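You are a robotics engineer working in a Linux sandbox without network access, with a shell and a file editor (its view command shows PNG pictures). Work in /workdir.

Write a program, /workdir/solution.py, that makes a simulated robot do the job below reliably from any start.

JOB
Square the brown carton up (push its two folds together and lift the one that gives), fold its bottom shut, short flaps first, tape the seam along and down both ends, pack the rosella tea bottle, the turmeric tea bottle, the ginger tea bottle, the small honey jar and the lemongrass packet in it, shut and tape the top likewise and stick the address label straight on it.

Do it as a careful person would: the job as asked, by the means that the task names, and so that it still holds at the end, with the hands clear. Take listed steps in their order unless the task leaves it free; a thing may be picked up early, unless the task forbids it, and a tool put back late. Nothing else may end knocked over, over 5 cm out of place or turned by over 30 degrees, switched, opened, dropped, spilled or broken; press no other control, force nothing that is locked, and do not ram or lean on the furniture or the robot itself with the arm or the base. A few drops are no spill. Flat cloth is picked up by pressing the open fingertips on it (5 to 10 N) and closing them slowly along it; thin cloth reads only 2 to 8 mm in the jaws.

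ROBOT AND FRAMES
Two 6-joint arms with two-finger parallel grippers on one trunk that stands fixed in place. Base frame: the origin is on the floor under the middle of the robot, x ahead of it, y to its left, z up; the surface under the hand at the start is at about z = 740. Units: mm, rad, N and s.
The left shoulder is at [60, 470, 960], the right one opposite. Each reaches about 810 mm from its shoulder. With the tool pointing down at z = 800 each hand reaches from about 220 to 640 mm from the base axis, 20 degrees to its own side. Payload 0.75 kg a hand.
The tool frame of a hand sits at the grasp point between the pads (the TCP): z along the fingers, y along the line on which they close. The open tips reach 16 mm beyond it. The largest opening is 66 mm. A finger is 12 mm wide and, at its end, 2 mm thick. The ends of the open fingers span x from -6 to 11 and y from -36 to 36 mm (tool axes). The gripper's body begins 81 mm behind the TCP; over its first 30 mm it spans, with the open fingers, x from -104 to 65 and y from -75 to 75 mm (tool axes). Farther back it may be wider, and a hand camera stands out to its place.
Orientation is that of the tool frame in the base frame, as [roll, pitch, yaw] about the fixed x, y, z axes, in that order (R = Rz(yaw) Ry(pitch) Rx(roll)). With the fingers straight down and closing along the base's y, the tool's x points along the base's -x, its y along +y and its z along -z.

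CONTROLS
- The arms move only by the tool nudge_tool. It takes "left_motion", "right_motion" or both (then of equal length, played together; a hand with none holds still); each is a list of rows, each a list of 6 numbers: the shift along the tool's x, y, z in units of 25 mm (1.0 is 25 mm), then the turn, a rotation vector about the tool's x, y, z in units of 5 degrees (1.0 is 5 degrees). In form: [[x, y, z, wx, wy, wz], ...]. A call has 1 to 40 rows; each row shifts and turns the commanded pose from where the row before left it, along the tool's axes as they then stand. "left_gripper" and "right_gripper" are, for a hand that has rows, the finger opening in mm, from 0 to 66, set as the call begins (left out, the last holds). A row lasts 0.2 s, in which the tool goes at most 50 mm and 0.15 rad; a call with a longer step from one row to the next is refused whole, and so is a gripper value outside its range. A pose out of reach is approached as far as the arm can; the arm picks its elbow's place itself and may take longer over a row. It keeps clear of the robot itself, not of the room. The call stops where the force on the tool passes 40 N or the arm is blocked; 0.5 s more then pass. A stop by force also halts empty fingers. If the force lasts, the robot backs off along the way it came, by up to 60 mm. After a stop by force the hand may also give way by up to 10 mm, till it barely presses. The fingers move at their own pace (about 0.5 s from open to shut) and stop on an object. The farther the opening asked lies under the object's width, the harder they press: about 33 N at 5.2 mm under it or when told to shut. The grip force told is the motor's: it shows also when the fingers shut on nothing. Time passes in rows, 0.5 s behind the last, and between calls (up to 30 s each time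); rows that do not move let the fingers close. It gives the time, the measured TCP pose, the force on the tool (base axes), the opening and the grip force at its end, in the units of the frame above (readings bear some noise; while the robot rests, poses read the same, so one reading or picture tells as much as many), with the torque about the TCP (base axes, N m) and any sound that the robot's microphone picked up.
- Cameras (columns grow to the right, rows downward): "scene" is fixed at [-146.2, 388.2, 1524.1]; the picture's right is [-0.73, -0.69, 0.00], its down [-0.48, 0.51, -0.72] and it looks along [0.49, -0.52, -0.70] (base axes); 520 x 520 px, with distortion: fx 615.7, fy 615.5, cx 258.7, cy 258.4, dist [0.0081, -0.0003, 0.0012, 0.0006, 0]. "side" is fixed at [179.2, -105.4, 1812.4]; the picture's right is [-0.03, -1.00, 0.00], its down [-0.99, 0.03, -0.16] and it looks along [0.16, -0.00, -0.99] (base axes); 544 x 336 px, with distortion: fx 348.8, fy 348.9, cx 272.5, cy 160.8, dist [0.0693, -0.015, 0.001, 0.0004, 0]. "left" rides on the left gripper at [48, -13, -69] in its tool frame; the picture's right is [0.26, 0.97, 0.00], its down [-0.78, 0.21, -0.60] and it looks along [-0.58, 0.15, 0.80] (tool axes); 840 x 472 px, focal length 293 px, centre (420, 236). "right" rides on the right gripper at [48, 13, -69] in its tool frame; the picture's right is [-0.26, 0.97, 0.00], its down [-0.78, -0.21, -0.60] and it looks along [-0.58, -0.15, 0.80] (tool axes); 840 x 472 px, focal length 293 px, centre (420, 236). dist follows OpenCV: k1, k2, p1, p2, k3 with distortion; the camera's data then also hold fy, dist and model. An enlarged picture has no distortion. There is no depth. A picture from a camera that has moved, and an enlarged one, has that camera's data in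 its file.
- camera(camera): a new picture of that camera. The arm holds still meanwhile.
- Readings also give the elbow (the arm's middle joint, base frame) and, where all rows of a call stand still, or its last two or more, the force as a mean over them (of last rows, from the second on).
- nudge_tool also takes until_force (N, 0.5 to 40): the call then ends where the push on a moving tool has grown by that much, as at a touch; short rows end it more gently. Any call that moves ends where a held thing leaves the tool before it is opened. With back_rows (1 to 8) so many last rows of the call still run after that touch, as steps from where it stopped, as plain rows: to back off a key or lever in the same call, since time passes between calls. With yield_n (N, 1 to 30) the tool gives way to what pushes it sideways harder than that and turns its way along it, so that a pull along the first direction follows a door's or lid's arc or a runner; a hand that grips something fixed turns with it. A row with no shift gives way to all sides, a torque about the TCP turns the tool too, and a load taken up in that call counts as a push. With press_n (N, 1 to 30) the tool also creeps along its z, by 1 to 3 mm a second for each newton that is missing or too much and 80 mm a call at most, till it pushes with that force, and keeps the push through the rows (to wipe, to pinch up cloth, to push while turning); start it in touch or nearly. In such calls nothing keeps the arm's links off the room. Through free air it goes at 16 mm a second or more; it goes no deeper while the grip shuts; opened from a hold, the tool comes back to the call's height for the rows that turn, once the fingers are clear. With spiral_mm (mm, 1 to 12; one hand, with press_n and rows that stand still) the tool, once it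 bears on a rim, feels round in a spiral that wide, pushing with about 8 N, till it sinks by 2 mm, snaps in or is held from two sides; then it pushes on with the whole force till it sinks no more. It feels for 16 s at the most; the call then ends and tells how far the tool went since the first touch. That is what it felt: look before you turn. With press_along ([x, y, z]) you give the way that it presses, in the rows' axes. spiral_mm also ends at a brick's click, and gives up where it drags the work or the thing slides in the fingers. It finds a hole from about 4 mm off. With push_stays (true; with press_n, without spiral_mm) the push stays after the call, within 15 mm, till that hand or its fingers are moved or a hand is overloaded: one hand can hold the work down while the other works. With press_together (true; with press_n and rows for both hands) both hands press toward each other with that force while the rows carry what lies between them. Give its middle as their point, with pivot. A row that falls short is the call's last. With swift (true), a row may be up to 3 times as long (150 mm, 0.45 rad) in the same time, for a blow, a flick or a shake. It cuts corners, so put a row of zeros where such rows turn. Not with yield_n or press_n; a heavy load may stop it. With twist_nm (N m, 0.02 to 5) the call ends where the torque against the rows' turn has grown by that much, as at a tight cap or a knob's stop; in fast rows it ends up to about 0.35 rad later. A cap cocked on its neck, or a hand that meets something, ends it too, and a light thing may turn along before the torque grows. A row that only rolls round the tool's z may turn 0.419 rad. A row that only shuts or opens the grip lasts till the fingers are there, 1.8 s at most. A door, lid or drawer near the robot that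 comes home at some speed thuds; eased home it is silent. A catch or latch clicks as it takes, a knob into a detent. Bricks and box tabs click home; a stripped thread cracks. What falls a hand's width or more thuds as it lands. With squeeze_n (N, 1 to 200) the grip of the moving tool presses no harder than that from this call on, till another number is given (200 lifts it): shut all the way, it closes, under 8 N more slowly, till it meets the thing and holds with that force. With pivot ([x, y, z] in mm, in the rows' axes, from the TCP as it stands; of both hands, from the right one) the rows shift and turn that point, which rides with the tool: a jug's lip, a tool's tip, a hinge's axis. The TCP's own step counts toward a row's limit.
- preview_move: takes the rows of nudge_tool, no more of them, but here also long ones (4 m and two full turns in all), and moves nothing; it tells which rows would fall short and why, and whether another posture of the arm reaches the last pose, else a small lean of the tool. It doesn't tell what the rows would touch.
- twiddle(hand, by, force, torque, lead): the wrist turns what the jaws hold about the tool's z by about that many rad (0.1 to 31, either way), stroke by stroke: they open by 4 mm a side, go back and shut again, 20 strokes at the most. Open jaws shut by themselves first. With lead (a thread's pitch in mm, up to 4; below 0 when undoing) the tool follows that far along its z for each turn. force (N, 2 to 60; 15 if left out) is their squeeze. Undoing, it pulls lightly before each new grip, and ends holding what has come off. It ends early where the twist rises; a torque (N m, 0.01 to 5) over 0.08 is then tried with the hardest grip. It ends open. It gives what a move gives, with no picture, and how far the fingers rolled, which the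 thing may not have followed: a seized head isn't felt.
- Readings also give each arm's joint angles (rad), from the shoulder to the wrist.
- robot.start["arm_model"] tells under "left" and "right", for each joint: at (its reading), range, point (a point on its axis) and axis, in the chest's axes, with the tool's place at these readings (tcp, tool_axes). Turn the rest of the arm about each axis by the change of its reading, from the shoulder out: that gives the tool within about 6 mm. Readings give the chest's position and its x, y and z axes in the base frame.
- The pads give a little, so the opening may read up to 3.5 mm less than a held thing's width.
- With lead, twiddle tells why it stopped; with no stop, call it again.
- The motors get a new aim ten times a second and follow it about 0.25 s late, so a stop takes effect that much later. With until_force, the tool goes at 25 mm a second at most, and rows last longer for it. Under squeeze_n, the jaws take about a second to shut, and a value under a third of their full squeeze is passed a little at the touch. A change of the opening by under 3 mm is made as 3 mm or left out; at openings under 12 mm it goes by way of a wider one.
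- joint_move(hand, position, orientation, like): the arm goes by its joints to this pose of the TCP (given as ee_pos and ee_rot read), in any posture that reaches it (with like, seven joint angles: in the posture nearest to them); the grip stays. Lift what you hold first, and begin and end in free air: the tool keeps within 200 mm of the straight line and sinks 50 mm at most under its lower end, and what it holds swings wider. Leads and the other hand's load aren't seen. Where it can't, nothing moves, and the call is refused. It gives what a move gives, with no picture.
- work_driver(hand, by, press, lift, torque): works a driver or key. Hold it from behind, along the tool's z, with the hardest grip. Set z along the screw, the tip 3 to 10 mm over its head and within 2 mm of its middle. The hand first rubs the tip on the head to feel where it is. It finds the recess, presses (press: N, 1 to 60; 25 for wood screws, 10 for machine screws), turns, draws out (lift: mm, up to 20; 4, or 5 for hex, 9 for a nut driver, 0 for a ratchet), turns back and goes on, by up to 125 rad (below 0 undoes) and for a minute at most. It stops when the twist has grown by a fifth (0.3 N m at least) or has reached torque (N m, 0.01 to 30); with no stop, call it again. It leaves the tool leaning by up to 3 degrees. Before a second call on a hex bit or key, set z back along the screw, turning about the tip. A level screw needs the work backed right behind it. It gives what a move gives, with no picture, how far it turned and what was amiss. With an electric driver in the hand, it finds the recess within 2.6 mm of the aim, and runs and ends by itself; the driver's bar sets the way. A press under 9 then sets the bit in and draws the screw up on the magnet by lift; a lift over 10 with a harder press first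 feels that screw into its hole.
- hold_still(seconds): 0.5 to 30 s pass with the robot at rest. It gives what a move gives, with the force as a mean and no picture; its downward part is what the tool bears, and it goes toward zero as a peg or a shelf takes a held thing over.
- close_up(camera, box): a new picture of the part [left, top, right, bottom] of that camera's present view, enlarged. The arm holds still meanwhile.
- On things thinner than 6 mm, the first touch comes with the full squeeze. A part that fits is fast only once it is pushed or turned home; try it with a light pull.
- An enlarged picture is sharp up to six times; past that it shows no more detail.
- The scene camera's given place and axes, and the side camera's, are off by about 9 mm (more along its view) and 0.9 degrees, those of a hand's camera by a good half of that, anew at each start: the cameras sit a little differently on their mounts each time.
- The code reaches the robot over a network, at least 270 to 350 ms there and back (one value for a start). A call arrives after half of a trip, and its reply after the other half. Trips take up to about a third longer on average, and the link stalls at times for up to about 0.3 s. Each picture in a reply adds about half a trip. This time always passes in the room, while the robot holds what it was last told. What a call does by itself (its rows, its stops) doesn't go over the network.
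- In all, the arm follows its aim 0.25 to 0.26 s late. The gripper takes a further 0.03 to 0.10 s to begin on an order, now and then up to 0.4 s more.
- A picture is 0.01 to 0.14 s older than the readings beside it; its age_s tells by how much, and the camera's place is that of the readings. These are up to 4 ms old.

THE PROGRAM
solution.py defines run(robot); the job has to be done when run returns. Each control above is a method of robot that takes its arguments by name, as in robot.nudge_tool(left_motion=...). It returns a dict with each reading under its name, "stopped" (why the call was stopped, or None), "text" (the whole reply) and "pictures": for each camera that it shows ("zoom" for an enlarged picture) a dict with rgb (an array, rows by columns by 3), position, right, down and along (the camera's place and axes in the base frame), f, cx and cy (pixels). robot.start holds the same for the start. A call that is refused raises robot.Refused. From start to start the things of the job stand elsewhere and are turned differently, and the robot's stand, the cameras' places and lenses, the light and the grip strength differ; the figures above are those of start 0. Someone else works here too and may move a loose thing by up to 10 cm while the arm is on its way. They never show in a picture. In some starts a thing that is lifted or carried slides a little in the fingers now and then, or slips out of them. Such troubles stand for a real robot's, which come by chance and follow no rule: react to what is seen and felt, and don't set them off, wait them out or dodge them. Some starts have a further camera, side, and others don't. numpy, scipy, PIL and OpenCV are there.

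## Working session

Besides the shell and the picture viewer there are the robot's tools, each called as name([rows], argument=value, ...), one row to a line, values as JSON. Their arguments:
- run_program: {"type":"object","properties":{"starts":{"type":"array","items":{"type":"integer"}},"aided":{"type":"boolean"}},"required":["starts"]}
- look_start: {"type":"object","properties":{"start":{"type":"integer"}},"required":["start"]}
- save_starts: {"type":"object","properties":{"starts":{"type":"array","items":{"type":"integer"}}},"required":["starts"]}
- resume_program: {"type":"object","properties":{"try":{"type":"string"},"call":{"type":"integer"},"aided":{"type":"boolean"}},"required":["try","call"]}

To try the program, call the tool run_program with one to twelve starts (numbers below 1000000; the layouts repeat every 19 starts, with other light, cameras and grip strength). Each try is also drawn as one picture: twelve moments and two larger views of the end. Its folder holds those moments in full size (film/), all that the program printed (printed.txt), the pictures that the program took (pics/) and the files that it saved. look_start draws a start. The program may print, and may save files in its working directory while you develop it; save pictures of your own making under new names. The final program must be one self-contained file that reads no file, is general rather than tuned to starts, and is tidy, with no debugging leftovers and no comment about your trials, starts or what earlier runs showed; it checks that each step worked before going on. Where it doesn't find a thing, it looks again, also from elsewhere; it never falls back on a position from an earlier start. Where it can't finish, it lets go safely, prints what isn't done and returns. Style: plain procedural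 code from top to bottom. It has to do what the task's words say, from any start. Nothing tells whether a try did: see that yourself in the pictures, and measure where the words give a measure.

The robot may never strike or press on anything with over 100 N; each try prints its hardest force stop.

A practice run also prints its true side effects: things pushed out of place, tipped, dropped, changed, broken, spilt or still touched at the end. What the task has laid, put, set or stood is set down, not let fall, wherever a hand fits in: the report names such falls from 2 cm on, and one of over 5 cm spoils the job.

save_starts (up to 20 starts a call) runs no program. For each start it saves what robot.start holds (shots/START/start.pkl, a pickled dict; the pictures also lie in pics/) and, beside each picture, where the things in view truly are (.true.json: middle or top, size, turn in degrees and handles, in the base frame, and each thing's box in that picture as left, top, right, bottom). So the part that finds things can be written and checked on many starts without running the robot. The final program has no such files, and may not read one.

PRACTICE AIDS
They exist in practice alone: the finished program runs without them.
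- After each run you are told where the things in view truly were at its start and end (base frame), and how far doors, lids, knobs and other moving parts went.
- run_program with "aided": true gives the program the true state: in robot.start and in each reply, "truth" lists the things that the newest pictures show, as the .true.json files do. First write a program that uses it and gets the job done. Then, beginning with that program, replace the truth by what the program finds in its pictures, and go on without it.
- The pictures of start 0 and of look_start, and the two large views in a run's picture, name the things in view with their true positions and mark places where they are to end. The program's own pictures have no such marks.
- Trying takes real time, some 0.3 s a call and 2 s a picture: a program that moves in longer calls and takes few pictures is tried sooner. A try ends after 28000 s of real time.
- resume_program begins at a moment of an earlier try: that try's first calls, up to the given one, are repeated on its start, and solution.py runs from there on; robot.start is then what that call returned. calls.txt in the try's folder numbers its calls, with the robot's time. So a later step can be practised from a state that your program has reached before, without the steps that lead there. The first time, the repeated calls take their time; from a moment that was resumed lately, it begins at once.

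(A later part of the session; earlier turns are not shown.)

```bash
cd /workdir/dev; cat s1.py s2.py
```

```text
TOUR = {
    "left": [
        (0.68, -0.02, 1.79, 0, 1.37, 0.16), (1.12, 0.3, 0.87, 0.07, 2.04, 0.69), (-0.26, 0.4, 1.69, 0.63, 1.96, -0.51),
        (1.22, 0.1, 0.98, -0.69, 1.53, -2.04), (1.07, 0.07, 2.42, -1.96, 0.99, 0.02), (0.84, 0.75, 0.78, -0.29, 1.87, -1.54),
        (0.96, 0.26, 1.87, -0.58, 0.39, -1.32), (0.68, -0.45, 2.53, 0.41, 0.43, -1.86), (-0.51, -0.35, 2.54, 1.03, 0.96, -2.21),
        (-0.51, 0.25, 2.14, 0.76, 1.8, -2.19), (-0.28, 0.46, 1.74, 1.08, 1.59, -1.65), (0.39, -0.24, 2.44, 1.7, 1.16, -0.75),
        (0.98, 0.13, 2.01, 0.9, 0.49, 0.06), (0.55, -0.77, 2.46, 1.4, 0.55, 0.25), (0.8, 0.26, 2.02, 1.68, 0.51, -0.47),
        (-0.59, -0.4, 2.54, 1.09, 1.65, 0.91), (-0.28, -0.21, 2.68, 1.83, 0.6, 1.63), (1.17, -0.15, 1.43, -0.42, 1.12, 2.44),
        (0.42, 0.66, 0.68, 1.16, 1.83, 1.59)],
    "right": [
        (0.68, -0.02, 1.79, 0, 1.37, 0.16), (1.2, 0.17, 1, -0.45, 1.93, 0.12), (1.07, 0.03, 2.05, -1.82, 0.54, -1.25),
        (1.22, 0.36, 1.58, -0.69, 1.35, -0.95), (-0.3, 0.47, 1.44, 0.62, 1.98, -1.09), (-0.54, -0.68, 2.5, 0.55, 0.89, -1.82),
        (-0.34, -0.64, 1.97, 0.75, 1.42, -2.53), (1.16, 0.24, 0.83, -0.76, 1.53, -1.84), (1.16, 0.46, 0.74, -1.01, 1.97, -1.91),
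        (-0.8, -0.09, 2.57, 1, 1.52, -0.68), (-0.7, -0.08, 2.64, 1.38, 1.49, -0.31), (-0.7, -0.48, 2.26, 1.06, 1.76, 0.57),
        (0.61, 0.37, 1.85, 1.62, 0.62, 0.03), (0.68, -0.51, 2.28, 1.46, 0.35, 0.96), (-0.7, -0.2, 2.5, 0.9, 1.15, 2.37),
        (0.83, -0.58, 2.36, 0.04, 0.78, 1.68), (0.85, 0.11, 2.09, -0.89, 0.34, 2.59), (0.51, -0.62, 2.02, 0.69, 0.76, 1.08),
        (0.09, 0.36, 0.77, 1.4, 1.92, 1.84)],
}
LOOKOUTS = [("right", pose([400, -600, 1020], down(rad(80), rad(-10)))), ("left", pose([330, 130, 1080], down(rad(-50), rad(-10)))),
            ("right", pose([330, -170, 1130], down(rad(50), rad(10)))), ("left", pose([400, 300, 1040], down(rad(-20), rad(-15))))]


def views_of(point, radius, hands=SHOULDER):
    return [close_view(camera, point, radius) for camera in G["fixed"]] + [picture(hand) for hand in hands]


def calibrate():
    """Show the hands' cameras the table from many postures and correct the arms' readings by them."""
    furnish(175, 560)
    G["room"]["unknown"] = [solid(np.eye(4), (0, 900), (-900, 600), (TABLE, 870))]
    for hand in SHOULDER if tool("left")[1, 3] < -tool("right")[1, 3] else ("right", "left"):
        go(hand, fk(hand, TOUR[hand][0])[0], 66)
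    views = []
    for stop in zip(*TOUR.values()):
        move(*[between(hand, G["aim"][hand], fk(hand, q)[0], 30)[1:] for hand, q in zip(TOUR, stop)], step=36, turn=0.12)
        views += [picture(hand) for hand in SHOULDER]
    go(*LOOKOUTS[0])
    views.append(picture("right"))
    rest()
    for camera in ("scene", "side"):
        try:
            views.append(picture(camera))
            G["fixed"][camera] = views[-1]
        except Trouble:
            pass
    views += views_of([650, -200, 850], 300) + views_of([400, 50, 770], 300, ()) + views_of([380, -400, 750], 300, ())
    agreeing = adjust(views)
    note("calibrated", agreeing, {h: np.degrees(z).round(1) for h, z in G["zero"].items()})  #D
    if agreeing < 300:
        raise Trouble("the cameras' pictures do not agree")
    G["aim"] = {hand: tool(hand) for hand in SHOULDER}
    learn_wood(views)
    find_table(views)
    return views


def sought(finder, what, views):
    """What a finder makes of the views; where it finds nothing, the hands look from elsewhere too."""
    for hand, lookout in LOOKOUTS + [(None, None)]:
        found = finder(views)
        keep(what, views)  #D
        if found is not None:
            rest()
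            return found
        if hand:
            rest(*[h for h in SHOULDER if h != hand])
            go(hand, lookout, 66)
            views = views + [picture(hand)]
    raise Trouble(f"the {what} cannot be seen")


def survey():
    views = calibrate()
    G["goods"] = dict.fromkeys(["jar", "packet", "bottle 1", "bottle 2", "bottle 3"])
    G["gun"], G["label"] = sought(find_gun, "tape gun", views), sought(find_label, "label", views)
    G["flat"] = sought(find_flat, "flat carton", views)
    sought(find_goods, "goods", views)
    del G["room"]["unknown"]
    G["work"] = pose([max(355, G["table"]["near"] + 105), -160, TABLE], Rz(rad(68)))
    fit_frame()  #D


def look_for_goods():
    rest()
    sought(find_goods, "goods", views_of([400, 80, 790], 330))
    audit_goods()  #D


def kind_of(name):
    return GOODS[name.split()[0]]


def good_balls(name):
    """Balls that cover a good, in its own frame."""
    good = kind_of(name)
    r = good["radius"] or 27
    return np.array([(x, 0, z, r) for x in (-good["half"][0] / 2, good["half"][0] / 2) for z in np.linspace(r - 4, good["height"] - r, 4)])


def opening_for(name):
    return min(65, kind_of(name)["width"] + 19)


def grips(hand, name, depth, leans=(0, 12, 24, 36, 48), along=0, T=None, without=()):
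    """Poses in which the hand can take a good by its top, the best first."""
    T, solids, found = G["goods"][name] if T is None else T, obstacles(name, "table", *without), []
    radial = bearing(hand, T[:3, 3])
    for heading in heading_of(T) + np.array([0, math.pi]) if name == "packet" else radial + np.radians(np.arange(-120, 121, 15)):
        for lean in leans:
            P = pose(T[:3, 3] + Rz(heading) @ [along, 0, kind_of(name)["height"] - depth], down(heading, rad(lean)))
            room = room_for(hand, [raised(P, h) for h in (0, 20, 45, 80)], opening_for(name), solids)
            if room > 4:
                found.append((abs(wrapped(heading - radial)) * 2 + lean / 8 - min(room, 18), P))
    return [P for _, P in sorted(found, key=lambda f: f[0])]


def take(hand, name, P):
    """Close on a good after a last look at it; returns the hand's pose in the good's frame."""
    T, good, kind = G["goods"][name], kind_of(name), name.split()[0]
    above = TABLE + good["height"] + 26 - P[2, 3]
    go(hand, raised(P, 80), opening_for(name))
    offset = settle(hand, raised(P, above), (1, 1, 0), 1.5)
    view = picture(hand)
    score, seen = spots_of([view], kind, *(T[:2, 3:] + [-64, 64]), 1)[0]
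    seen = pinned([view], kind, seen)
    shift, turn = seen[:3, 3] - T[:3, 3], wrapped(heading_of(seen) - heading_of(T), math.pi) * (kind == "packet")
    note("last look", name, round(score, 2), shift[:2], round(deg(turn), 1)); keep("last " + name, [view])  #D
    if score < 0.3 or np.linalg.norm(shift) > 7 or abs(turn) > rad(8):
        raise Trouble(f"the {kind} is not where it was")
    T, P = nudged(T, [*shift[:2], deg(turn)]), nudged(T, [*shift[:2], deg(turn)]) @ inv(T) @ P
    mv(hand, [raised(shifted(P, offset), above - 6), shifted(P, offset)], step=6)
    rel(hand, [0, 0, 0], grip=0, rest=6, squeeze_n=22)
    st("took " + name, [hand])  #D
    if abs(gap(hand) - good["width"]) > 6:
        set_grip(hand, opening_for(name))
        raise Trouble(f"the {kind} is not in the jaws")
    return inv(T) @ tool(hand)


def set_down(hand, Q, opening):
    """Lower what the hand holds till it stands, open gently and rise off it."""
    mv(hand, raised(Q, 12), step=12)
    mv(hand, raised(Q, -1.5), step=3)
    st("set", [hand])  #D
    width = gap(hand)
    rel(hand, [0, 0, 0], grip=0, rest=4, squeeze_n=3)
    set_grip(hand, min(66, width + 5))
    set_grip(hand, opening)
    mv(hand, raised(Q, 40), step=8)


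def carry_path(hand, name, P, spot):
    """The lowest free way on which a good, held in pose P, gets to a spot; None if there is none."""
    T, solids, width = G["goods"][name], obstacles(name, "table"), kind_of(name)["width"]
    Q, load = spot @ inv(T) @ P, carried(inv(P) @ T, good_balls(name))
    if room_for(hand, [raised(Q, h) for h in (0, 20, 45, 80)], opening_for(name), solids) < 6:
        return None
    need = min(15, room_for(hand, [P], width, solids, load) - 2, room_for(hand, [Q], width, solids, load) - 2)
    for lift in (30, 90, 135):
        path = between(hand, raised(P, lift), raised(Q, lift), 12)
        if room_for(hand, [raised(P, lift / 2)] + path + [raised(Q, lift / 2)], width, solids, load) > need:
            return path + [Q]
    return None


def transfer_plan(hand, name, spots):
    for P in grips(hand, name, 7)[:12]:
        for spot in spots:
            path = carry_path(hand, name, P, spot)
            if path:
                return P, path, spot
    raise Trouble(f"no way is free for the {name.split()[0]}")


def transfer(hand, name, spots):
    """Stand a good on the first of the spots that the hand can take it to."""
    P, path, spot = transfer_plan(hand, name, spots)
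    note("transfer", name, show_frame(G["goods"][name]), "->", show_frame(spot), "lift", round(path[0][2, 3] - P[2, 3]), "lean", round(deg(math.acos(-P[2, 2]))))  #D
    Q = spot @ take(hand, name, P)
    try:
        rel(hand, [0, 0, path[0][2, 3] - P[2, 3]], step=10)
        mv(hand, path[1:-1], step=15)
        set_down(hand, Q, opening_for(name))
    except Trouble:
        st("trouble", [hand]); audit_goods(True)  #D
        if abs(gap(hand) - kind_of(name)["width"]) < 6:
            withdraw(hand)
            mv(hand, path[0], step=12)
            set_down(hand, P, opening_for(name))
        raise
    stand_good(name, spot)
    mv(hand, raised(Q, 80))
    audit_goods(True)  #D


def free_spots(name, xs, ys, cost, busy):
    """Frames, the cheapest first, in which a good would stand clear of the other things and of the busy balls."""
    solids, T, found = obstacles(name, "table"), G["goods"][name], []
    points = grid(xs, ys, TABLE, 15).reshape(-1, 3)
    for p in points[on_table(points, 45)]:
        column = np.array([(*p[:2], TABLE + z, 44 if name == "packet" else 25) for z in (25, 55, 85)])
        room = distance(column, solids)
        if room > 15 and not in_the_way(name, pose(p), busy, 22 + 22 * (name == "packet")):
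            found.append((cost(p) - min(room, 50), p))
    turns = np.radians([0, 45, -45, 90, -90])
    return [pose(p, Rz(turn) @ T[:3, :3]) for _, p in sorted(found, key=lambda f: f[0])[:40] for turn in turns]


def in_the_way(name, T, busy, margin):
    good = kind_of(name)
    (a, b), r = good["half"], good["radius"]
    return len(busy) > 0 and distance(busy, [solid(T, (-a, a), (-b, b), (0, good["height"] - 0.65 * r), r)]) < margin


def first_to_move(name):
    """The good itself if the left hand gets at it, else the one that keeps the hand from it."""
    near = sorted(G["goods"], key=lambda n: np.linalg.norm(G["goods"][n][:3, 3] - G["goods"][name][:3, 3]))
    free = [n for n in near if grips("left", n, 7)]
    return next((n for n in free if grips("left", name, 7, without=[n])), (free + near)[0])


def make_room(busy):
    """Stand the goods that are in the way of the coming moves aside."""
    for _ in range(12):
        names = [name for name, T in G["goods"].items() if in_the_way(name, T, busy, 14)]
        if not names:
            return
        name = first_to_move(max(names, key=lambda n: G["goods"][n][1, 3] + 1000 * bool(grips("left", n, 7))))
        start = G["goods"][name][:3, 3]
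        try:
            transfer("left", name, free_spots(name, (200, 600), (60, 440), lambda p: 0.08 * np.linalg.norm(p - start), busy))
            if len(names) > 1:
                continue
        except Trouble as why:
            note("TROUBLE", why)  #D
            withdraw("left")
        look_for_goods()
    raise Trouble("the goods cannot be stood aside")


CORNER = (-6, 0, 16)
# Opening of the tube and tilt of its lowest wall, lean of the left and the right hand (degrees), squeeze (N), share of the way made.
SQUEEZE = ((30, 4, 18, 22, 14, 0.13), (45, 6, 28, 20, 11, 0.33), (60, 6, 40, 20, 8, 0.57), (75, 6, 46, 20, 6, 0.8), (84, 4, 50, 20, 5, 1))
OVERBEND = 140
WALLS, STILTS, UPRIGHT = 131, 207, 138


def folds(opening, tilt):
    """The left and the right fold in the flat carton's frame."""
    a, c = rad(tilt), rad(opening - tilt)
    return np.array([0, 220 * math.cos(a) - 110, 220 * math.sin(a)]), np.array([0, -150 * math.cos(c) - 110, 150 * math.sin(c)])


def fold_hands(F, points, leans, turn):
    """Both hands, fingers shut, with their leading corners at two points of the carton's frame."""
    return [F @ tip_at(p, down(heading, rad(lean)), CORNER) for p, lean, heading in zip(points, leans, (rad(turn - 90), rad(90)))]


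def lying_frame(F, shear):
    """The rim's frame of the opened tube that lies in the flat carton's frame F."""
    return F @ pose([-WALLS / 2, 78.5 * math.sin(rad(shear)), 78.5 * math.cos(rad(shear))], Ry(-math.pi / 2))


def tube_balls(B, shear):
    panels = panels_of(B, shear, (0, 0, 0, 0), STILTS)
    return np.array([[*(a + (b - a) * u + (c - a) * v), 3] for a, b, c, _ in panels for u in np.linspace(0, 1, 9) for v in np.linspace(0, 1, 5)])


def flat_balls(F):
    points = grid((-140, 141), (-260, 111), 8, 20).reshape(-1, 3) + [0, 5, 0]
    return np.c_[at(F, points), np.full(len(points), 6)]


def fixtures():
    return obstacles("table", "flat", "carton", "inside", *GOODS)


def opened_poses(F0, F1, turn):
    """Both hands' poses from the flat carton in F0 to the opened tube in F1."""
    first = fold_hands(F0, ([0, 115, 2], [0, -270, 2]), (12, 22), turn)
    later = [fold_hands(blend(F0, F1, share), folds(opening, tilt), leans, turn) for opening, tilt, *leans, _, share in SQUEEZE]
    return list(zip([raised(T, 60) for T in first], first, *later))


def pinch_pose(B, tilt=0, back=0):
    """The left hand on the free edge of the upper long flap."""
    R = Ry(rad(tilt)) @ axes([0, -math.sin(rad(40)), -math.cos(rad(40))], Y)
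    return B @ pose([76.8, 45, 65], R) @ pose([0, 0, -back])


def tipped(B, degrees):
    """The lying tube's frame when it is tipped over its far lower edge."""
    edge = B @ pose([-78.5, 0, -STILTS])
    return edge @ pose([0, 0, 0], Ry(rad(degrees))) @ inv(edge) @ B


def standing_path(B):
    """The tube's frames from tipped up to standing at the work place, with the most room that the left arm's reach allows."""
    middle, best = pose([0, 0, -WALLS / 2]), (-1000, None)
    first, last, yaw = tipped(B, 25) @ middle, raised(G["work"], STILTS) @ middle, math.atan2(-B[0, 1], B[1, 1])
    for late in (1, 2, 4, 0.5):
        path = []
        for s in np.linspace(0, 1, 13)[1:]:
            tip = rad(25 + 65 * min(1, s * 1.2))
            C = pose(blend(first, last, s)[:3, 3], Rz(yaw + (heading_of(G["work"]) - yaw) * s ** late) @ Ry(tip - math.pi / 2))
            C[2, 3] = TABLE + 141.5 * math.sin(tip) + 78.5 * math.cos(tip) + 18
            wrist = at(pinch_pose(C @ inv(middle)), [0, 0, -HAND]) - SHOULDER["left"]
            C[:2, 3] -= unit(wrist[:2]) * max(0, np.linalg.norm(wrist[:2]) - math.sqrt(594 ** 2 - wrist[2] ** 2))
            path.append(C @ inv(middle))
        room = min(distance(np.vstack([tube_balls(C, 0) for C in path]), fixtures()), room_for("left", [pinch_pose(C) for C in path], 4, fixtures()))
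        best = max(best, (min(room, 25), path), key=lambda b: b[0])
    return best


def squaring_plan():
    """Where the flat carton is best opened, where the tube is to end, and how the left hand is turned for it."""
    solids, nearest, ends, starts = fixtures(), max(322, G["table"]["near"] + 95), [], []
    for x in nearest + np.array([0, 15, 30]):
        for y in range(-290, -209, 10):
            for turn in (0, 15, 30):
                F = pose([x, y, TABLE])
                left, right = opened_poses(F, F, turn)
                room = min(room_for("left", left[-1:], 0, solids), room_for("right", right[-1:], 0, solids),
                           distance(tube_balls(lying_frame(F, OVERBEND - 90), OVERBEND - 90), solids),
                           room_for("left", [pinch_pose(lying_frame(shifted(F, [0, -10, 0]), -4), 25, back) for back in (0, 50)], 36, solids) + 10)
                ends.append((min(room, 20) - turn / 15 - abs(y + 240) / 20 - (x - nearest) / 30, F, turn))
    _, F1, turn = max(ends, key=lambda e: e[0])
    for x in nearest + np.arange(-5, 80, 10):
        for y in range(-250, -69, 10):
            F = pose([x, y, TABLE])
            room = min(flat_room(F, F1, turn), 2 + min(flat_room(shifted(F, d), F1, turn) for d in ([8, -8, 0], [0, 10, 0])))
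            starts.append((min(room, 20) - abs(x - F1[0, 3]) / 20 - np.linalg.norm(F[:3, 3] - G["flat"][:3, 3]) / 40, F))
    note("plan", round(max(e[0] for e in ends), 1), round(max(s[0] for s in starts), 1), show_frame(max(starts, key=lambda s: s[0])[1]), show_frame(F1), turn)  #D
    return max(starts, key=lambda s: s[0])[1], F1, turn


def flat_room(F0, F1, turn):
    solids, (left, right) = fixtures(), opened_poses(F0, F1, turn)
    return min(distance(flat_balls(F0), solids) + 4, room_for("left", left[:4], 0, solids), room_for("right", right[:4], 0, solids))


def drag_path(F, goal):
    """Frames through which the flat carton slides to the goal; it only turns while it slides."""
    solids, best = fixtures(), (-1000, None)
    need = 220 * abs(wrapped(heading_of(goal) - heading_of(F)))
    for dx in range(-90, 91, 30):
        for dy in range(-90, 91, 30):
            via = shifted(blend(F, goal, 0.5), [dx, dy, 0])
            path = [blend(a, b, t) for a, b in ((F, via), (via, goal)) for t in (0.25, 0.5, 0.75, 1)]
            spots = np.array([at(C, [0, -130, 0]) for C in [F] + path])
            length = np.linalg.norm(np.diff(spots, axis=0), axis=1).sum()
            room = min(distance(np.vstack([flat_balls(C) for C in path[1:]]), solids), spots[:, 0].min() - G["table"]["near"] - 70)
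            best = max(best, (min(room, 15) - abs(length - need) / 25, path), key=lambda b: b[0])
    return best[1]


def busy_balls(plan):
    """Balls that cover the room which opening the carton, standing it up and working on it take."""
    F0, F1, turn = plan
    F, B = G["flat"], raised(G["work"], UPRIGHT)
    drag = [] if fit_to_open(F, plan) else drag_path(F, F0)
    left = list(opened_poses(F0 if drag else F, F1, turn)[0]) + [pivot_pose(raised(G["work"], 92), back) for back in (0, 35)]
    balls = [flat_balls(C) for C in drag] + [arm_balls("left", ik("left", T), 0) for T in left]
    balls += [tube_balls(C, 0) for C in standing_path(lying_frame(F1, 0))[1]] + [tube_balls(lying_frame(F1, OVERBEND - 90), OVERBEND - 90)]
    return np.vstack(balls + [[(*at(B, [120, y, -70]), 45) for y in range(-100, 101, 40)]])


def fit_to_open(F, plan):
    _, F1, turn = plan
    return abs(heading_of(F)) < rad(7) and -32 < F[0, 3] - F1[0, 3] < 80 and flat_room(F, F1, turn) > min(8, flat_room(*plan) - 5)


def look_for_flat():
    rest()
    G["flat"] = sought(find_flat, "flat carton", views_of(at(G["flat"], [0, -75, 0]), 300))
    audit_carton("flat")  #D


def drag(goal):
    """Slide the flat carton toward the goal under the right hand's open fingertips."""
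    F = G["flat"]
    R = F[:3, :3].T @ down(bearing("right", at(F, [0, -130, 0])))
    go("right", F @ tip_at([0, -130, 60], R), 66)
    mv("right", F @ tip_at([0, -130, 22], R), step=12)
    mv("right", F @ tip_at([0, -130, 9], R), step=3)
    rel("right", [0, 0, 0], push=[0, 0, -8], rest=3)
    mv("right", [C @ tip_at([0, -130, 9], R) for C in drag_path(F, goal)], push=[0, 0, -8], step=6, turn=0.03)
    st("dragged", ["right"])  #D
    rel("right", [0, 0, 0], rest=2)
    rel("right", [0, 0, 60], step=10)
    G["flat"] = goal
    look_for_flat()


def touch(hand, T, depth):
    """Lower onto the table, which is expected in pose T; returns the pose in which the hand lies on it."""
    mv(hand, raised(T, 14), step=15)
    mv(hand, raised(T, -depth), step=3)
    return raised(T, tool(hand)[2, 3] - T[2, 3])


def open_tube(F1, turn):
    """Push the two folds together, lift the right one, and bend the tube past square so that it stays so."""
    F, R = G["flat"], G["flat"][:3, :3]
    left, right = fold_hands(F, ([0, 115, 0], [0, -270, 0]), (12, 22), turn)
    go("left", raised(left, 60), 0)
    go("right", raised(right, 60), 0)
    left, right = raised(touch("left", left, 4), -2), raised(touch("right", right, 2), 4.5)
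    right = shifted(right, settle("right", shifted(right, R @ [0, 5, 0]), tolerance=0.6) + R @ [0, 22, 0])
    mv("right", right, step=3)
    for push in (9, 18):
        move(left, right, push={"left": R @ [0, -0.85 * push, -7], "right": R @ [0, push, 0]}, rest=2)
    mv("right", shifted(right, R @ [0, 3, 35]), push=R @ [0, 18, 0], step=3)
    st("lifted"); cs()  #D
    offsets = np.array([at(inv(F) @ tool(hand), CORNER) for hand in SHOULDER]) - folds(16.4, 0)
    if abs(offsets[0, 1] - offsets[1, 1] - 4) > 14:
        raise Trouble("the fingertips did not catch the carton's folds")
    for opening, tilt, *leans, push, share in SQUEEZE:
        left, right = fold_hands(blend(F, F1, share), offsets + folds(opening, tilt), leans, turn)
        squeeze = unit(at(left, CORNER) - at(right, CORNER)) * push
        move(left, right, push={"left": -squeeze, "right": squeeze}, step=8, turn=0.04)
        st(opening); cs()  #D
    for opening, push in ((88, [0, 4, -12]), (100, [0, 3, -12]), (115, [0, 2, -11]), (OVERBEND, [0, 0, -9]), (115, [0, 0, -4]), (100, [0, 0, -1]), (88, [0, 0, 0])):
        if opening == 100 and push[1]:
            rel("left", [0, 30, 40], step=10)
            rel("left", [0, 75, 110], step=15)
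        mv("right", fold_hands(F1, offsets + folds(opening, 0), (50, 20), turn)[1], push=push, step=8, rest=3 * (opening == OVERBEND))
        st(opening, ["right"]); cs()  #D
    rel("right", [0, -25, 25], step=8)
    del G["room"]["flat"]
    place_carton(B=lying_frame(shifted(F1, offsets.mean(0) * [1, 1, 0]), -2), shear=-2, flaps=(0, 0, 0, 0), depth=STILTS)


def views_from_above(ends=(1, -1)):
    """Pictures of the carton that the right hand takes from over its ends, and those of the fixed cameras."""
    B, views = G["carton"]["B"], []
    top = max(np.vstack(panels_of(**G["carton"]))[:, 2].max() + 45, B[2, 3] + 110)
    for side in ends:
        spot = at(B, [0, 85 * side, -50])
        go("right", pose([*spot[:2], top], down(math.atan2(-side * B[1, 1], -side * B[0, 1]), rad(6))), 66)
        views.append(picture("right"))
    return views + views_of(at(B, [0, 0, -50]), 240, ())


def look_at_carton(span, flap_span=0, ends=(1, -1)):
    """Measure the opened carton anew, in a wider search if it is not where it should be."""
    views, believed = views_from_above(ends), dict(G["carton"])
    keep("carton", views)  #D
    for search in (span, 45, 100):
        place_carton(**believed)
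        score = fit_carton(views, search, flap_span)
        audit_carton(f"carton {score:.2f}")  #D
        if score > 0.36:
            return G["carton"]["B"]
    raise Trouble("the carton is not seen in the shape that it should have")


def square_up():
    plan = squaring_plan()
    for _ in range(7):
        make_room(busy_balls(plan))
        if not fit_to_open(G["flat"], plan):
            drag(plan[0])
            continue
        try:
            open_tube(*plan[1:])
        except Trouble as why:
            note("TROUBLE", why)  #D
            withdraw(*SHOULDER)
            look_for_flat()
            continue
        rest("right", "left")
        look_at_carton(25)
        return
    raise Trouble("the carton does not open")


def stand_up():
    """Pinch the upper bottom flap, turn the tube upright and set it on its top flaps at the work place."""
    B, goal = G["carton"]["B"], raised(G["work"], STILTS)
    room, path = standing_path(B)
    note("standing room", round(room, 1))  #D
    go("left", pinch_pose(B, 25, 50), 36)
    mv("left", pinch_pose(B, 25), step=8)
    rel("left", [0, 0, 0], grip=0, rest=8, squeeze_n=6)
    st("pinch", ["left"]); cs()  #D
    mv("left", [pinch_pose(tipped(B, a), 25 - a) for a in (5, 10, 15, 20, 25)], step=8)
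    set_grip("left", 0, squeeze_n=200)
    st("tipped", ["left"]); cs()  #D
    if not 0.8 < gap("left") < 7:
        raise Trouble("the flap is not in the jaws")
    G["load"]["left"] = (1.1, [0, 0, 110])
    mv("left", [pinch_pose(C) for C in path], step=12, turn=0.07)
    st("carried", ["left"]); cs()  #D
    aim = goal
    for _ in range(3):
        mv("left", pinch_pose(raised(aim, 10)), step=8)
        mv("left", pinch_pose(raised(aim, -2)), step=4)
        place_carton(B=goal, shear=-3)
        seen = look_at_carton(25, ends=[-1])
        if np.linalg.norm(seen[:2, 3] - goal[:2, 3]) < 6 and turn_between(seen, goal) < rad(2.5):
            break
        rel("left", [0, 0, 12], step=4)
        aim = goal @ inv(seen) @ aim
    G["load"]["left"] = None
    set_grip("left", 30)
    mv("left", G["aim"]["left"] @ pose([0, 0, -60]), step=10)
    rest("left")
    look_at_carton(12, 15)


def pivot_pose(C, back=0):
    """The left hand's shut fingertips on the axis about which the carton is turned over."""
    return C @ tip_at([78.5 + back, 0, 10], down(rad(205), rad(52)), (2, 0, 15))
```

```bash
cd /workdir/dev; cat cam.py see.py find.py
```

```text
def small(x):
    return pose(x[:3], Rot.from_rotvec(x[3:6]).as_matrix())


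def camera_pose(view, zero, mount):
    camera, T = view["camera"], view["given"]
    if camera in SHOULDER:
        T = fk(camera, view["q"] + zero[camera])[0] @ view["in tool"]
    return T @ small(mount[camera])


def as_view(camera, p):
    R = Rot.from_matrix(np.column_stack([p["right"], p["down"], p["along"]])).as_matrix()
    view = {"camera": camera, "rgb": np.ascontiguousarray(p["rgb"]), "given": pose(p["position"], R),
            "K": np.array([[p["f"], 0, p["cx"]], [0, p.get("fy", p["f"]), p["cy"]], [0, 0, 1.0]]),
            "dist": np.array(p.get("dist", np.zeros(5)), float), "size": p["rgb"].shape[:2]}
    if camera in SHOULDER:
        view["q"] = read_joints(camera)
        view["in tool"] = inv(fk(camera, view["q"])[0]) @ view["given"]
    view["T"] = camera_pose(view, G["zero"], G["mount"])
    return view


def picture(camera, box=None):
    if box is None:
        return as_view(camera, call("camera", camera=camera)["pictures"][camera])
    return as_view(camera, call("close_up", camera=camera, box=box)["pictures"]["zoom"])


def project(view, points):
    d = at(inv(view["T"]), points)
    depth = np.maximum(d[..., 2], 1e-3)
    x, y = np.clip(d[..., 0] / depth, -2, 2), np.clip(d[..., 1] / depth, -2, 2)
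    k1, k2, p1, p2, k3 = view["dist"]
    r = np.minimum(x * x + y * y, 1.5)
    s = 1 + r * (k1 + r * (k2 + r * k3))
    x, y = x * s + 2 * p1 * x * y + p2 * (r + 2 * x * x), y * s + p1 * (r + 2 * y * y) + 2 * p2 * x * y
    K = view["K"]
    return np.stack([K[0, 2] + K[0, 0] * x, K[1, 2] + K[1, 1] * y], -1)


def rays(view, pixels):
    """Unit rays in the camera's axes."""
    flat = cv2.undistortPoints(np.asarray(pixels, float).reshape(-1, 1, 2), view["K"], view["dist"])[:, 0]
    d = np.c_[flat, np.ones(len(flat))]
    return d / np.linalg.norm(d, axis=1, keepdims=True)


def close_view(camera, point, radius):
    """An enlarged picture of a fixed camera round a point."""
    view = G["fixed"][camera]
    rows_, columns = view["size"]
    u, v = project(view, point)
    h = min(view["K"][0, 0] * radius / at(inv(view["T"]), point)[2], rows_ / 2)
    w = h * columns / rows_
    u, v = np.clip(u, w, columns - w), np.clip(v, h, rows_ - h)
    return picture(camera, [int(u - w), int(v - h), int(u + w), int(v + h)])


def tint(view):
    """Log brightness and two log colour ratios of each pixel, less those of the table's wood."""
    c = np.log(view["rgb"].astype(np.float32) + 4)
    return np.dstack([c[..., 1], c[..., 1] - c[..., 0], c[..., 2] - c[..., 1]]) - G["wood"].get(view["camera"], 0)


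def sampled(view, image, points):
    """The image's values at a 2-D array of points; NaN outside of it."""
    uv = project(view, points).astype(np.float32)
    return cv2.remap(image, uv[..., 0], uv[..., 1], cv2.INTER_LINEAR, borderValue=(math.nan,) * 3)


def grid(xs, ys, z, mm):
    x, y = np.meshgrid(np.arange(*xs, mm), np.arange(*ys, mm), indexing="ij")
    return np.dstack([x, y, np.full(x.shape, float(z))])


def learn_wood(views):
    points, found = grid((280, 700), (-500, 330), TABLE, 10), {}
    for view in views:
        c = sampled(view, tint(view), points)
        found.setdefault(view["camera"], []).append(c[c[..., 0] > 4.3])
    G["wood"] = {camera: np.median(np.vstack(c), 0) for camera, c in found.items()}


def ramp(value, none, full):
    return np.clip((value - none) / (full - none), 0, 1)


COLOURS = {
    "wood": lambda l, a, b: ramp(np.hypot(a + 0.02, b), 0.16, 0.08) * ramp(l, -0.8, -0.6),
    "shade": lambda l, a, b: ramp(l, 0.1, -0.7),
    "white": lambda l, a, b: ramp(l, -0.1, 0.15) * ramp(b, 0.12, 0.22) * ramp(a, 0.36, 0.28),
    "gold": lambda l, a, b: ramp(b, -0.15, -0.4) * ramp(a, -0.4, -0.25) * ramp(a, 0.25, 0.15),
    "green": lambda l, a, b: ramp(a - 0.5 * np.maximum(b, 0), 0.1, 0.25) * ramp(b, 0.4, 0.3),
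    "blue": lambda l, a, b: ramp(b, 0.42, 0.55) * ramp(a, 0.25, 0.35),
}


def is_robot(c):
    return (c[..., 0] < -0.55) & (np.hypot(c[..., 1] - 0.15, c[..., 2] - 0.35) < 0.25)


def chart(views, colour, points):
    """How much the points of a level plane show that colour, over all views in which no arm hides them."""
    total, weights = 0, 1e-4
    for view in views:
        c = sampled(view, tint(view), points)
        ray = view["T"][:3, 3] - points
        weight = np.isfinite(c[..., 0]) * np.where(is_robot(c), 0.1, 1) * ray[..., 2] ** 2 / (ray ** 2).sum(-1)
        total, weights = total + weight * COLOURS[colour](*np.nan_to_num(c).transpose(2, 0, 1)), weights + weight
    return (total / weights).astype(np.float32)


def beyond(u, v, centre, half, radius=0):
    """How far points lie outside of a rectangle with rounded corners; below 0 inside."""
    du, dv = np.abs(u - centre[0]) - half[0], np.abs(v - centre[1]) - half[1]
    return np.hypot(np.maximum(du, 0), np.maximum(dv, 0)) + np.minimum(np.maximum(du, dv), 0) - radius


def places(values, points, shapes, yaws=(0,), number=1, allowed=True):
    """The best places (score, frame) for shapes that are high in a chart and low round it."""
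    mm = points[1, 0, 0] - points[0, 0, 0]
    n = int(max(math.hypot(*np.abs(c) + h) + r + 12 for c, h, r in shapes) / mm)
    x, y = np.mgrid[-n:n + 1, -n:n + 1] * mm
    scores = []
    for yaw in yaws:
        u, v = x * math.cos(yaw) + y * math.sin(yaw), y * math.cos(yaw) - x * math.sin(yaw)
        kernel = 0
        for shape in shapes:
            d = beyond(u, v, *shape)
            inner, outer = (d < 0) & (d > -25), (d > 2) & (d < 12)
            kernel = kernel + (inner / inner.sum() - outer / outer.sum()) / len(shapes)
        scores.append(cv2.filter2D(values, -1, kernel, borderType=cv2.BORDER_REPLICATE))
    score, turn, found = np.max(scores, 0) * allowed, np.argmax(scores, 0), []
    for _ in range(number):
        i = np.unravel_index(score.argmax(), score.shape)
        found.append((float(score[i]), pose([*points[i][:2], TABLE], Rz(yaws[turn[i]]))))
        score[np.linalg.norm(points - points[i], axis=-1) < 32] = 0
    return found


def block(xs, ys, zs):
    return np.array([[x, y, z] for x in xs for y in ys for z in zs], float)


def drum(centre, radius, zs):
    a = np.arange(24) * math.pi / 12
    return np.vstack([np.c_[centre[0] + radius * np.cos(a), centre[1] + radius * np.sin(a), np.full(24, z)] for z in zs])


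def nudged(T, x):
    """The frame shifted on the table and turned about the upright (degrees)."""
    return pose(T[:3, 3] + [x[0], x[1], 0], Rz(rad(x[2]) if len(x) > 2 else 0) @ T[:3, :3])


def hidden(eye, points, panels):
    """Which points lie behind one of the panels (rectangles given by their corners)."""
    out = np.zeros(len(points), bool)
    for a, b, c, _ in panels:
        normal = unit(np.cross(b - a, c - a))
        t = ((a - eye) @ normal) / ((points - eye) @ normal + 1e-9)
        hit = eye + t[:, None] * (points - eye) - a
        u, v = hit @ (b - a) / ((b - a) @ (b - a)), hit @ (c - a) / ((c - a) @ (c - a))
        out |= (t > 0) & ((1 - t) * np.linalg.norm(points - eye, axis=1) > 8) & (np.abs(u - 0.5) < 0.52) & (np.abs(v - 0.5) < 0.52)
    return out


def profiles(view, image, model, x, reach, panels):
    """Edge strength across the outlines of a model's convex parts, and how its numbers shift them (mm)."""
    eye, first, spots = view["T"][:3, 3], 0, []
    for part in model(x):
        d = (part - eye) @ axes(part.mean(0) - eye, (1, 0.1, 0.01))
        hull = cv2.convexHull((d[:, :2] / np.maximum(d[:, 2:], 1)).astype(np.float32), returnPoints=False)[:, 0]
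        for a, b in zip(hull, np.roll(hull, -1)):
            n = math.ceil(np.linalg.norm(part[a] - part[b]) / 8)
            spots += [(first + a, first + b, (k + 0.5) / n) for k in range(n)]
        first += len(part)
    a, b, t = np.array(spots).T
    ends = [(c[a.astype(int)], c[b.astype(int)]) for c in (np.vstack(model(x + d)) for d in [0, *np.eye(len(x)) * 0.1])]
    P, *moved = [A + (B - A) * t[:, None] for A, B in ends]
    along = ends[0][1] - ends[0][0]
    along /= np.linalg.norm(along, axis=1, keepdims=True)
    across = np.cross(along, P - eye)
    across /= np.linalg.norm(across, axis=1, keepdims=True)
    lines = P[:, None] + across[:, None] * np.arange(-reach - 2, reach + 2.1, 0.5)[:, None]
    c = np.mean([sampled(view, image, lines + along[:, None] * s) for s in np.linspace(-3, 3, 7)], 0)
    c = cv2.GaussianBlur(c, (5, 1), 1)
    strength = np.linalg.norm(c[:, 6:-2] - c[:, 2:-6], axis=-1)
    seen = np.isfinite(strength[:, 2 * reach]) & ~hidden(eye, P, panels)
    shifts = np.array([((M - P) * across).sum(1) / 0.1 for M in moved]).T
    return np.nan_to_num(strength / (strength + 0.12))[seen], shifts[seen]


def fit(views, model, spans, panels=None, dark=False):
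    """The numbers, within their spans, that lay a model's outlines on the views' edges, and how well (0 to 1)."""
    x, spans, score = np.zeros(len(spans)), np.array(spans, float), 0
    steps = np.stack(np.meshgrid(*[np.linspace(-1, 1, (41, 21, 13, 7, 5)[len(x) - 1])] * len(x)), -1).reshape(-1, len(x))
    images = [tint(view) for view in views]
    for image in [] if dark else images:
        robot = cv2.erode(is_robot(image).astype(np.uint8), np.ones((5, 5), np.uint8))
        image[cv2.dilate(robot, np.ones((11, 11), np.uint8)) > 0] = math.nan
    for share in (1, 0.4, 0.15, 0.06):
        reach = int(4 + 2.5 * share * spans.max())
        found = [profiles(view, image, model, x, reach, panels(x) if panels else []) for view, image in zip(views, images)]
        strength, shifts = np.vstack([f[0] for f in found]), np.vstack([f[1] for f in found])
        if len(strength) < 10:
            return x, 0
        blur = max(0.3, share * np.abs(shifts * spans).mean(0).max() * (steps[1] - steps[0]).max())
        index = np.clip(np.rint(2 * (shifts @ (steps * spans * share).T + reach)).astype(int), 0, 4 * reach)
        scores = np.take_along_axis(cv2.GaussianBlur(strength, (6 * int(blur) + 3, 1), blur), index, 1).mean(0)
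        x, score = x + steps[scores.argmax()] * spans * share, scores.max()
    return x, score


def sharpest(views, point, number=20):
    """The views that show a point largest."""
    sizes = [view["K"][0, 0] / at(inv(view["T"]), point)[2] for view in views]
    shown = [np.all(np.abs(project(view, point)[::-1] / view["size"] - 0.5) < 0.48) for view in views]
    return [views[i] for i in np.argsort(sizes)[::-1] if shown[i] and sizes[i] > 0][:number]


def refined(views, T, parts, spans, **options):
    views = sharpest(views, at(T, np.vstack(parts).mean(0)))
    if not views:
        return T, 0
    x, score = fit(views, lambda x: [at(nudged(T, x), part) for part in parts], spans, **options)
    return nudged(T, x), score


GOODS = {
    "jar": {"colour": "gold", "half": (0, 0), "radius": 25, "height": 64, "width": 48, "top": drum((0, 0), 23, (53, 63))},
    "packet": {"colour": "green", "half": (40, 22.5), "radius": 0, "height": 60, "width": 45, "top": block((-40, 40), (-22.5, 22.5), (0, 60))},
    "bottle": {"colour": "white", "half": (0, 0), "radius": 20, "height": 111, "width": 30, "top": drum((0, 0), 15.2, (95, 110.5))},
}
SLOTS = [block(xs, (-41.2, -36.8), (11.5,)) for xs in ((67, 139), (-139, -67))]
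GUN = [drum((36, 8.5), 54, (-23, 24.5)), drum((36, 8.5), 36, (26, 26.5)), drum((141.5, -50.5), 12, (-26, 26)), block((-153, -24), (-28, -6), (-14, 14))]
LABEL = block((-57, 57), (-38, 38), (0,))
WHOLE = ((150, 800), (-780, 480))


def heading_of(T):
    return math.atan2(T[1, 0], T[0, 0])


def wrapped(angle, period=2 * math.pi):
    return (angle + period / 2) % period - period / 2


def find_table(views):
    """The table's near and left edges and the foot of the board behind it."""
    points = grid(*WHOLE, TABLE, 5)
    wood = cv2.medianBlur((chart(views, "wood", points) > 0.4).astype(np.uint8), 7) > 0
    xs, ys = points[:, 0, 0], points[0, :, 1]
    near = np.median(xs[wood[:, (ys > -450) & (ys < 300)].argmax(0)])
    left = np.median(ys[::-1][wood[(xs > near) & (xs < 650), ::-1].argmax(1)])
    behind = ~wood[xs > 520][:, (ys > -330) & (ys < -110)]
    behind[-1] = True
    far = np.percentile(xs[xs > 520][behind.argmax(0)], 30)
    G["table"] = {"near": near, "left": left, "far": far}
    furnish(near, far)


def on_table(points, margin=0):
    x, y, edge = points[..., 0], points[..., 1], G["table"]
    return (x > edge["near"] + margin) & (y < edge["left"] - margin) & ((x < edge["far"] - margin) | (y > 120))


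def find_flat(views):
    """The flat carton's frame: under the middle of its lowest wall, x away from the robot, y toward the left fold."""
    points = grid(*WHOLE, TABLE + 10, 2.5)
    shade = chart(views, "shade", points)
    shade[~on_table(points, 5)] = np.median(shade)
    shapes, found = [((0, -75), (140, 185), 0), ((103, -40), (36, 2), 1), ((-103, -40), (36, 2), 1)], []
    for _, rough in places(np.minimum(shade, 0.45), points, shapes[:1], np.radians(np.arange(-70, 71, 2)), 3):
        near = np.linalg.norm(points - rough[:3, 3], axis=-1) < 30
        _, F = places(shade, points, shapes, heading_of(rough) + np.radians(np.arange(-5, 5.1)), allowed=near)[0]
        found.append(refined(views, F, SLOTS, (15, 8, 4)))
    F, edges = max(found, key=lambda f: f[1])
    note("flat", [round(f[1], 2) for f in found], show_frame(F))  #D
    if edges < 0.66:
        return None
    G["room"]["flat"] = [solid(F, (-141, 141), (-260, 110), (0, 12))]
    return F


def find_gun(views):
    """The lying gun's frame: at its middle, x from the handle to the nose."""
    points = grid(WHOLE[0], (-800, -150), TABLE + 50, 2.5)
    shapes = [((36, 8.5), (0, 0), 36), ((-88, -17), (64, 11), 0)]
    score, K = places(chart(views, "blue", points), points, shapes, np.radians(np.arange(0, 360, 2)))[0]
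    K, edges = refined(views, shifted(K, [0, 0, 29]), GUN, (5, 5, 4), dark=True)
    note("gun", round(score, 2), round(edges, 2), show_frame(K))  #D
    if score < 0.45:
        return None
    G["room"]["gun"] = [solid(K, (36, 36), (8.5, 8.5), (-29, 0), 40), solid(K, (-6, 78), (-34, 51), (-29, 29)), solid(K, (-18, 90), (-8, 25), (-29, 29)),
                        solid(K, (20, 52), (-46, 63), (-29, 29)), solid(K, (60, 154), (-63, -15), (-29, 29)), solid(K, (-153, 0), (-29, -5), (-29, 16))]
    return K


def find_label(views):
    """The frame of the label on its feeder: at its middle, x from its free end into the feeder."""
    points = grid(WHOLE[0], (-250, 480), TABLE + 75, 2.5)
    white = chart(views, "white", points) * on_table(points)
    score, L = places(white, points, [((0, 0), (57, 38), 0)], np.radians(np.arange(-80, 81, 2)))[0]
    L, edges = refined(views, shifted(L, [0, 0, 75]), [LABEL], (5, 5, 3), dark=True)
    note("label", round(score, 2), round(edges, 2), show_frame(L))  #D
    if score < 0.5:
        return None
    G["room"]["feeder"] = [solid(L, (-33, 85), (-60, 60), (-75, 0))]
    G["room"]["label"] = [solid(L, (-53, 0), (-35, 35), (-2, 0))]
    return L


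def spots_of(views, kind, xs, ys, number):
    """The likeliest places (score, frame) of a kind of goods, by the colour of its top."""
    good = GOODS[kind]
    points = grid(xs, ys, TABLE + good["height"] - 5, 2)
    values = chart(views, good["colour"], points)
    if kind == "packet":
        return places(values, points, [((0, 0), good["half"], 0)], np.radians(np.arange(0, 180, 5)), number)
    return places(values, points, [((0, 0), (0, 0), good["top"][0, 0])], number=number)


def pinned(views, kind, T, span=4):
    return refined(views, T, [GOODS[kind]["top"]], (span, span, 6) if kind == "packet" else (span, span))[0]


def stand_good(name, T):
    good = GOODS[name.split()[0]]
    (a, b), r = good["half"], good["radius"]
    G["goods"][name] = T
    G["room"][name] = [solid(T, (-a, a), (-b, b), (0, good["height"] - 0.65 * r), r)]


def find_goods(views):
    """The frames of the goods that are still to be packed, if all of them are seen."""
    taken, complete = [], True
    for kind in ("bottle", "jar", "packet"):
        names = [name for name in G["goods"] if name.startswith(kind)]
        spots = spots_of(views, kind, (G["table"]["near"] - 20, 720), (-330, G["table"]["left"] + 20), 8) if names else []
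        note(kind, [round(s, 2) for s, T in spots[:len(names) + 2]])  #D
        for name in names:
            fair = [T for score, T in spots if score > 0.42 and on_table(T[:3, 3]) and all(np.linalg.norm(T[:3, 3] - p) > 34 for p in taken)
                    and distance(np.array([[*T[:2, 3], TABLE + 30, 0]]), G["room"].get("gun", []) + G["room"].get("feeder", []) + G["room"].get("inside", [])) > 8]
            complete = complete and bool(fair)
            if fair:
                taken.append(fair[0][:3, 3])
                stand_good(name, pinned(views, kind, fair[0]))
    return G["goods"] if complete else None


def panels_of(B, shear, flaps, depth):
    """The four walls and four upper flaps (+x, -x, +y, -y; degrees inward) of the carton whose rim has the frame B."""
    walls, leaves = [], []
    for ends, angle, drop in zip((((1, -1), (1, 1)), ((-1, 1), (-1, -1)), ((1, 1), (-1, 1)), ((-1, -1), (1, -1))), np.radians(flaps), (0, 0, 3.5, 3.5)):
        a, b = (np.array([78.5 * sx * math.cos(rad(shear)), 113.5 * sy + 78.5 * sx * math.sin(rad(shear)), -drop]) for sx, sy in ends)
        walls.append(at(B, [a, b, a - Z * (depth - drop), b - Z * (depth - drop)]))
        along = unit(b - a)
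        inward = np.cross(Z, along)
        lift = (inward * (1 - math.cos(angle)) + Z * math.sin(angle)) * 1.75
        a, b, leaf = a + 4 * along + lift, b - 4 * along + lift, 75 * (Z * math.cos(angle) + inward * math.sin(angle))
        leaves.append(at(B, [a, b, a + leaf, b + leaf]))
    return walls + leaves


def place_carton(**state):
    carton = G.setdefault("carton", {})
    carton.update(state)
    G["room"]["carton"] = []
    for a, b, c, _ in panels_of(**carton):
        frame = pose(a, axes(np.cross(b - a, c - a), b - a))
        G["room"]["carton"].append(solid(frame, (0, np.linalg.norm(b - a)), (0, np.linalg.norm(c - a)), (0, 0), 2))
    G["room"]["inside"] = [solid(carton["B"], (-78, 78), (-113, 113), (-carton["depth"], -60))]


def fit_carton(views, span, flap_span):
    """Refine the carton's place, shear and flaps; returns how well its edges agree with the views."""
    B, shear, flaps, depth = (G["carton"][key] for key in ("B", "shear", "flaps", "depth"))
    flaps = np.array(flaps, float)

    def body(x):
        return panels_of(nudged(B, x), shear + x[3], flaps, depth)

    x, score = fit(views, lambda x: body(x)[:8 if flap_span == 0 else 4], (span, span, span / 2.5, 4), body)
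    B, shear = nudged(B, x), shear + x[3]
    for i in range(4 if flap_span else 0):
        def leaves(x):
            return panels_of(B, shear, flaps + np.eye(4)[i] * x[0], depth)

        turn, edges = fit(views, lambda x: [leaves(x)[4 + i]], (flap_span,), leaves)
        flaps[i] += turn[0] if edges > 0.35 else 0
    x, score = fit(views, body, (4, 4, 2, 2), body)
    place_carton(B=nudged(B, x), shear=shear + x[3], flaps=flaps)
    return score
```

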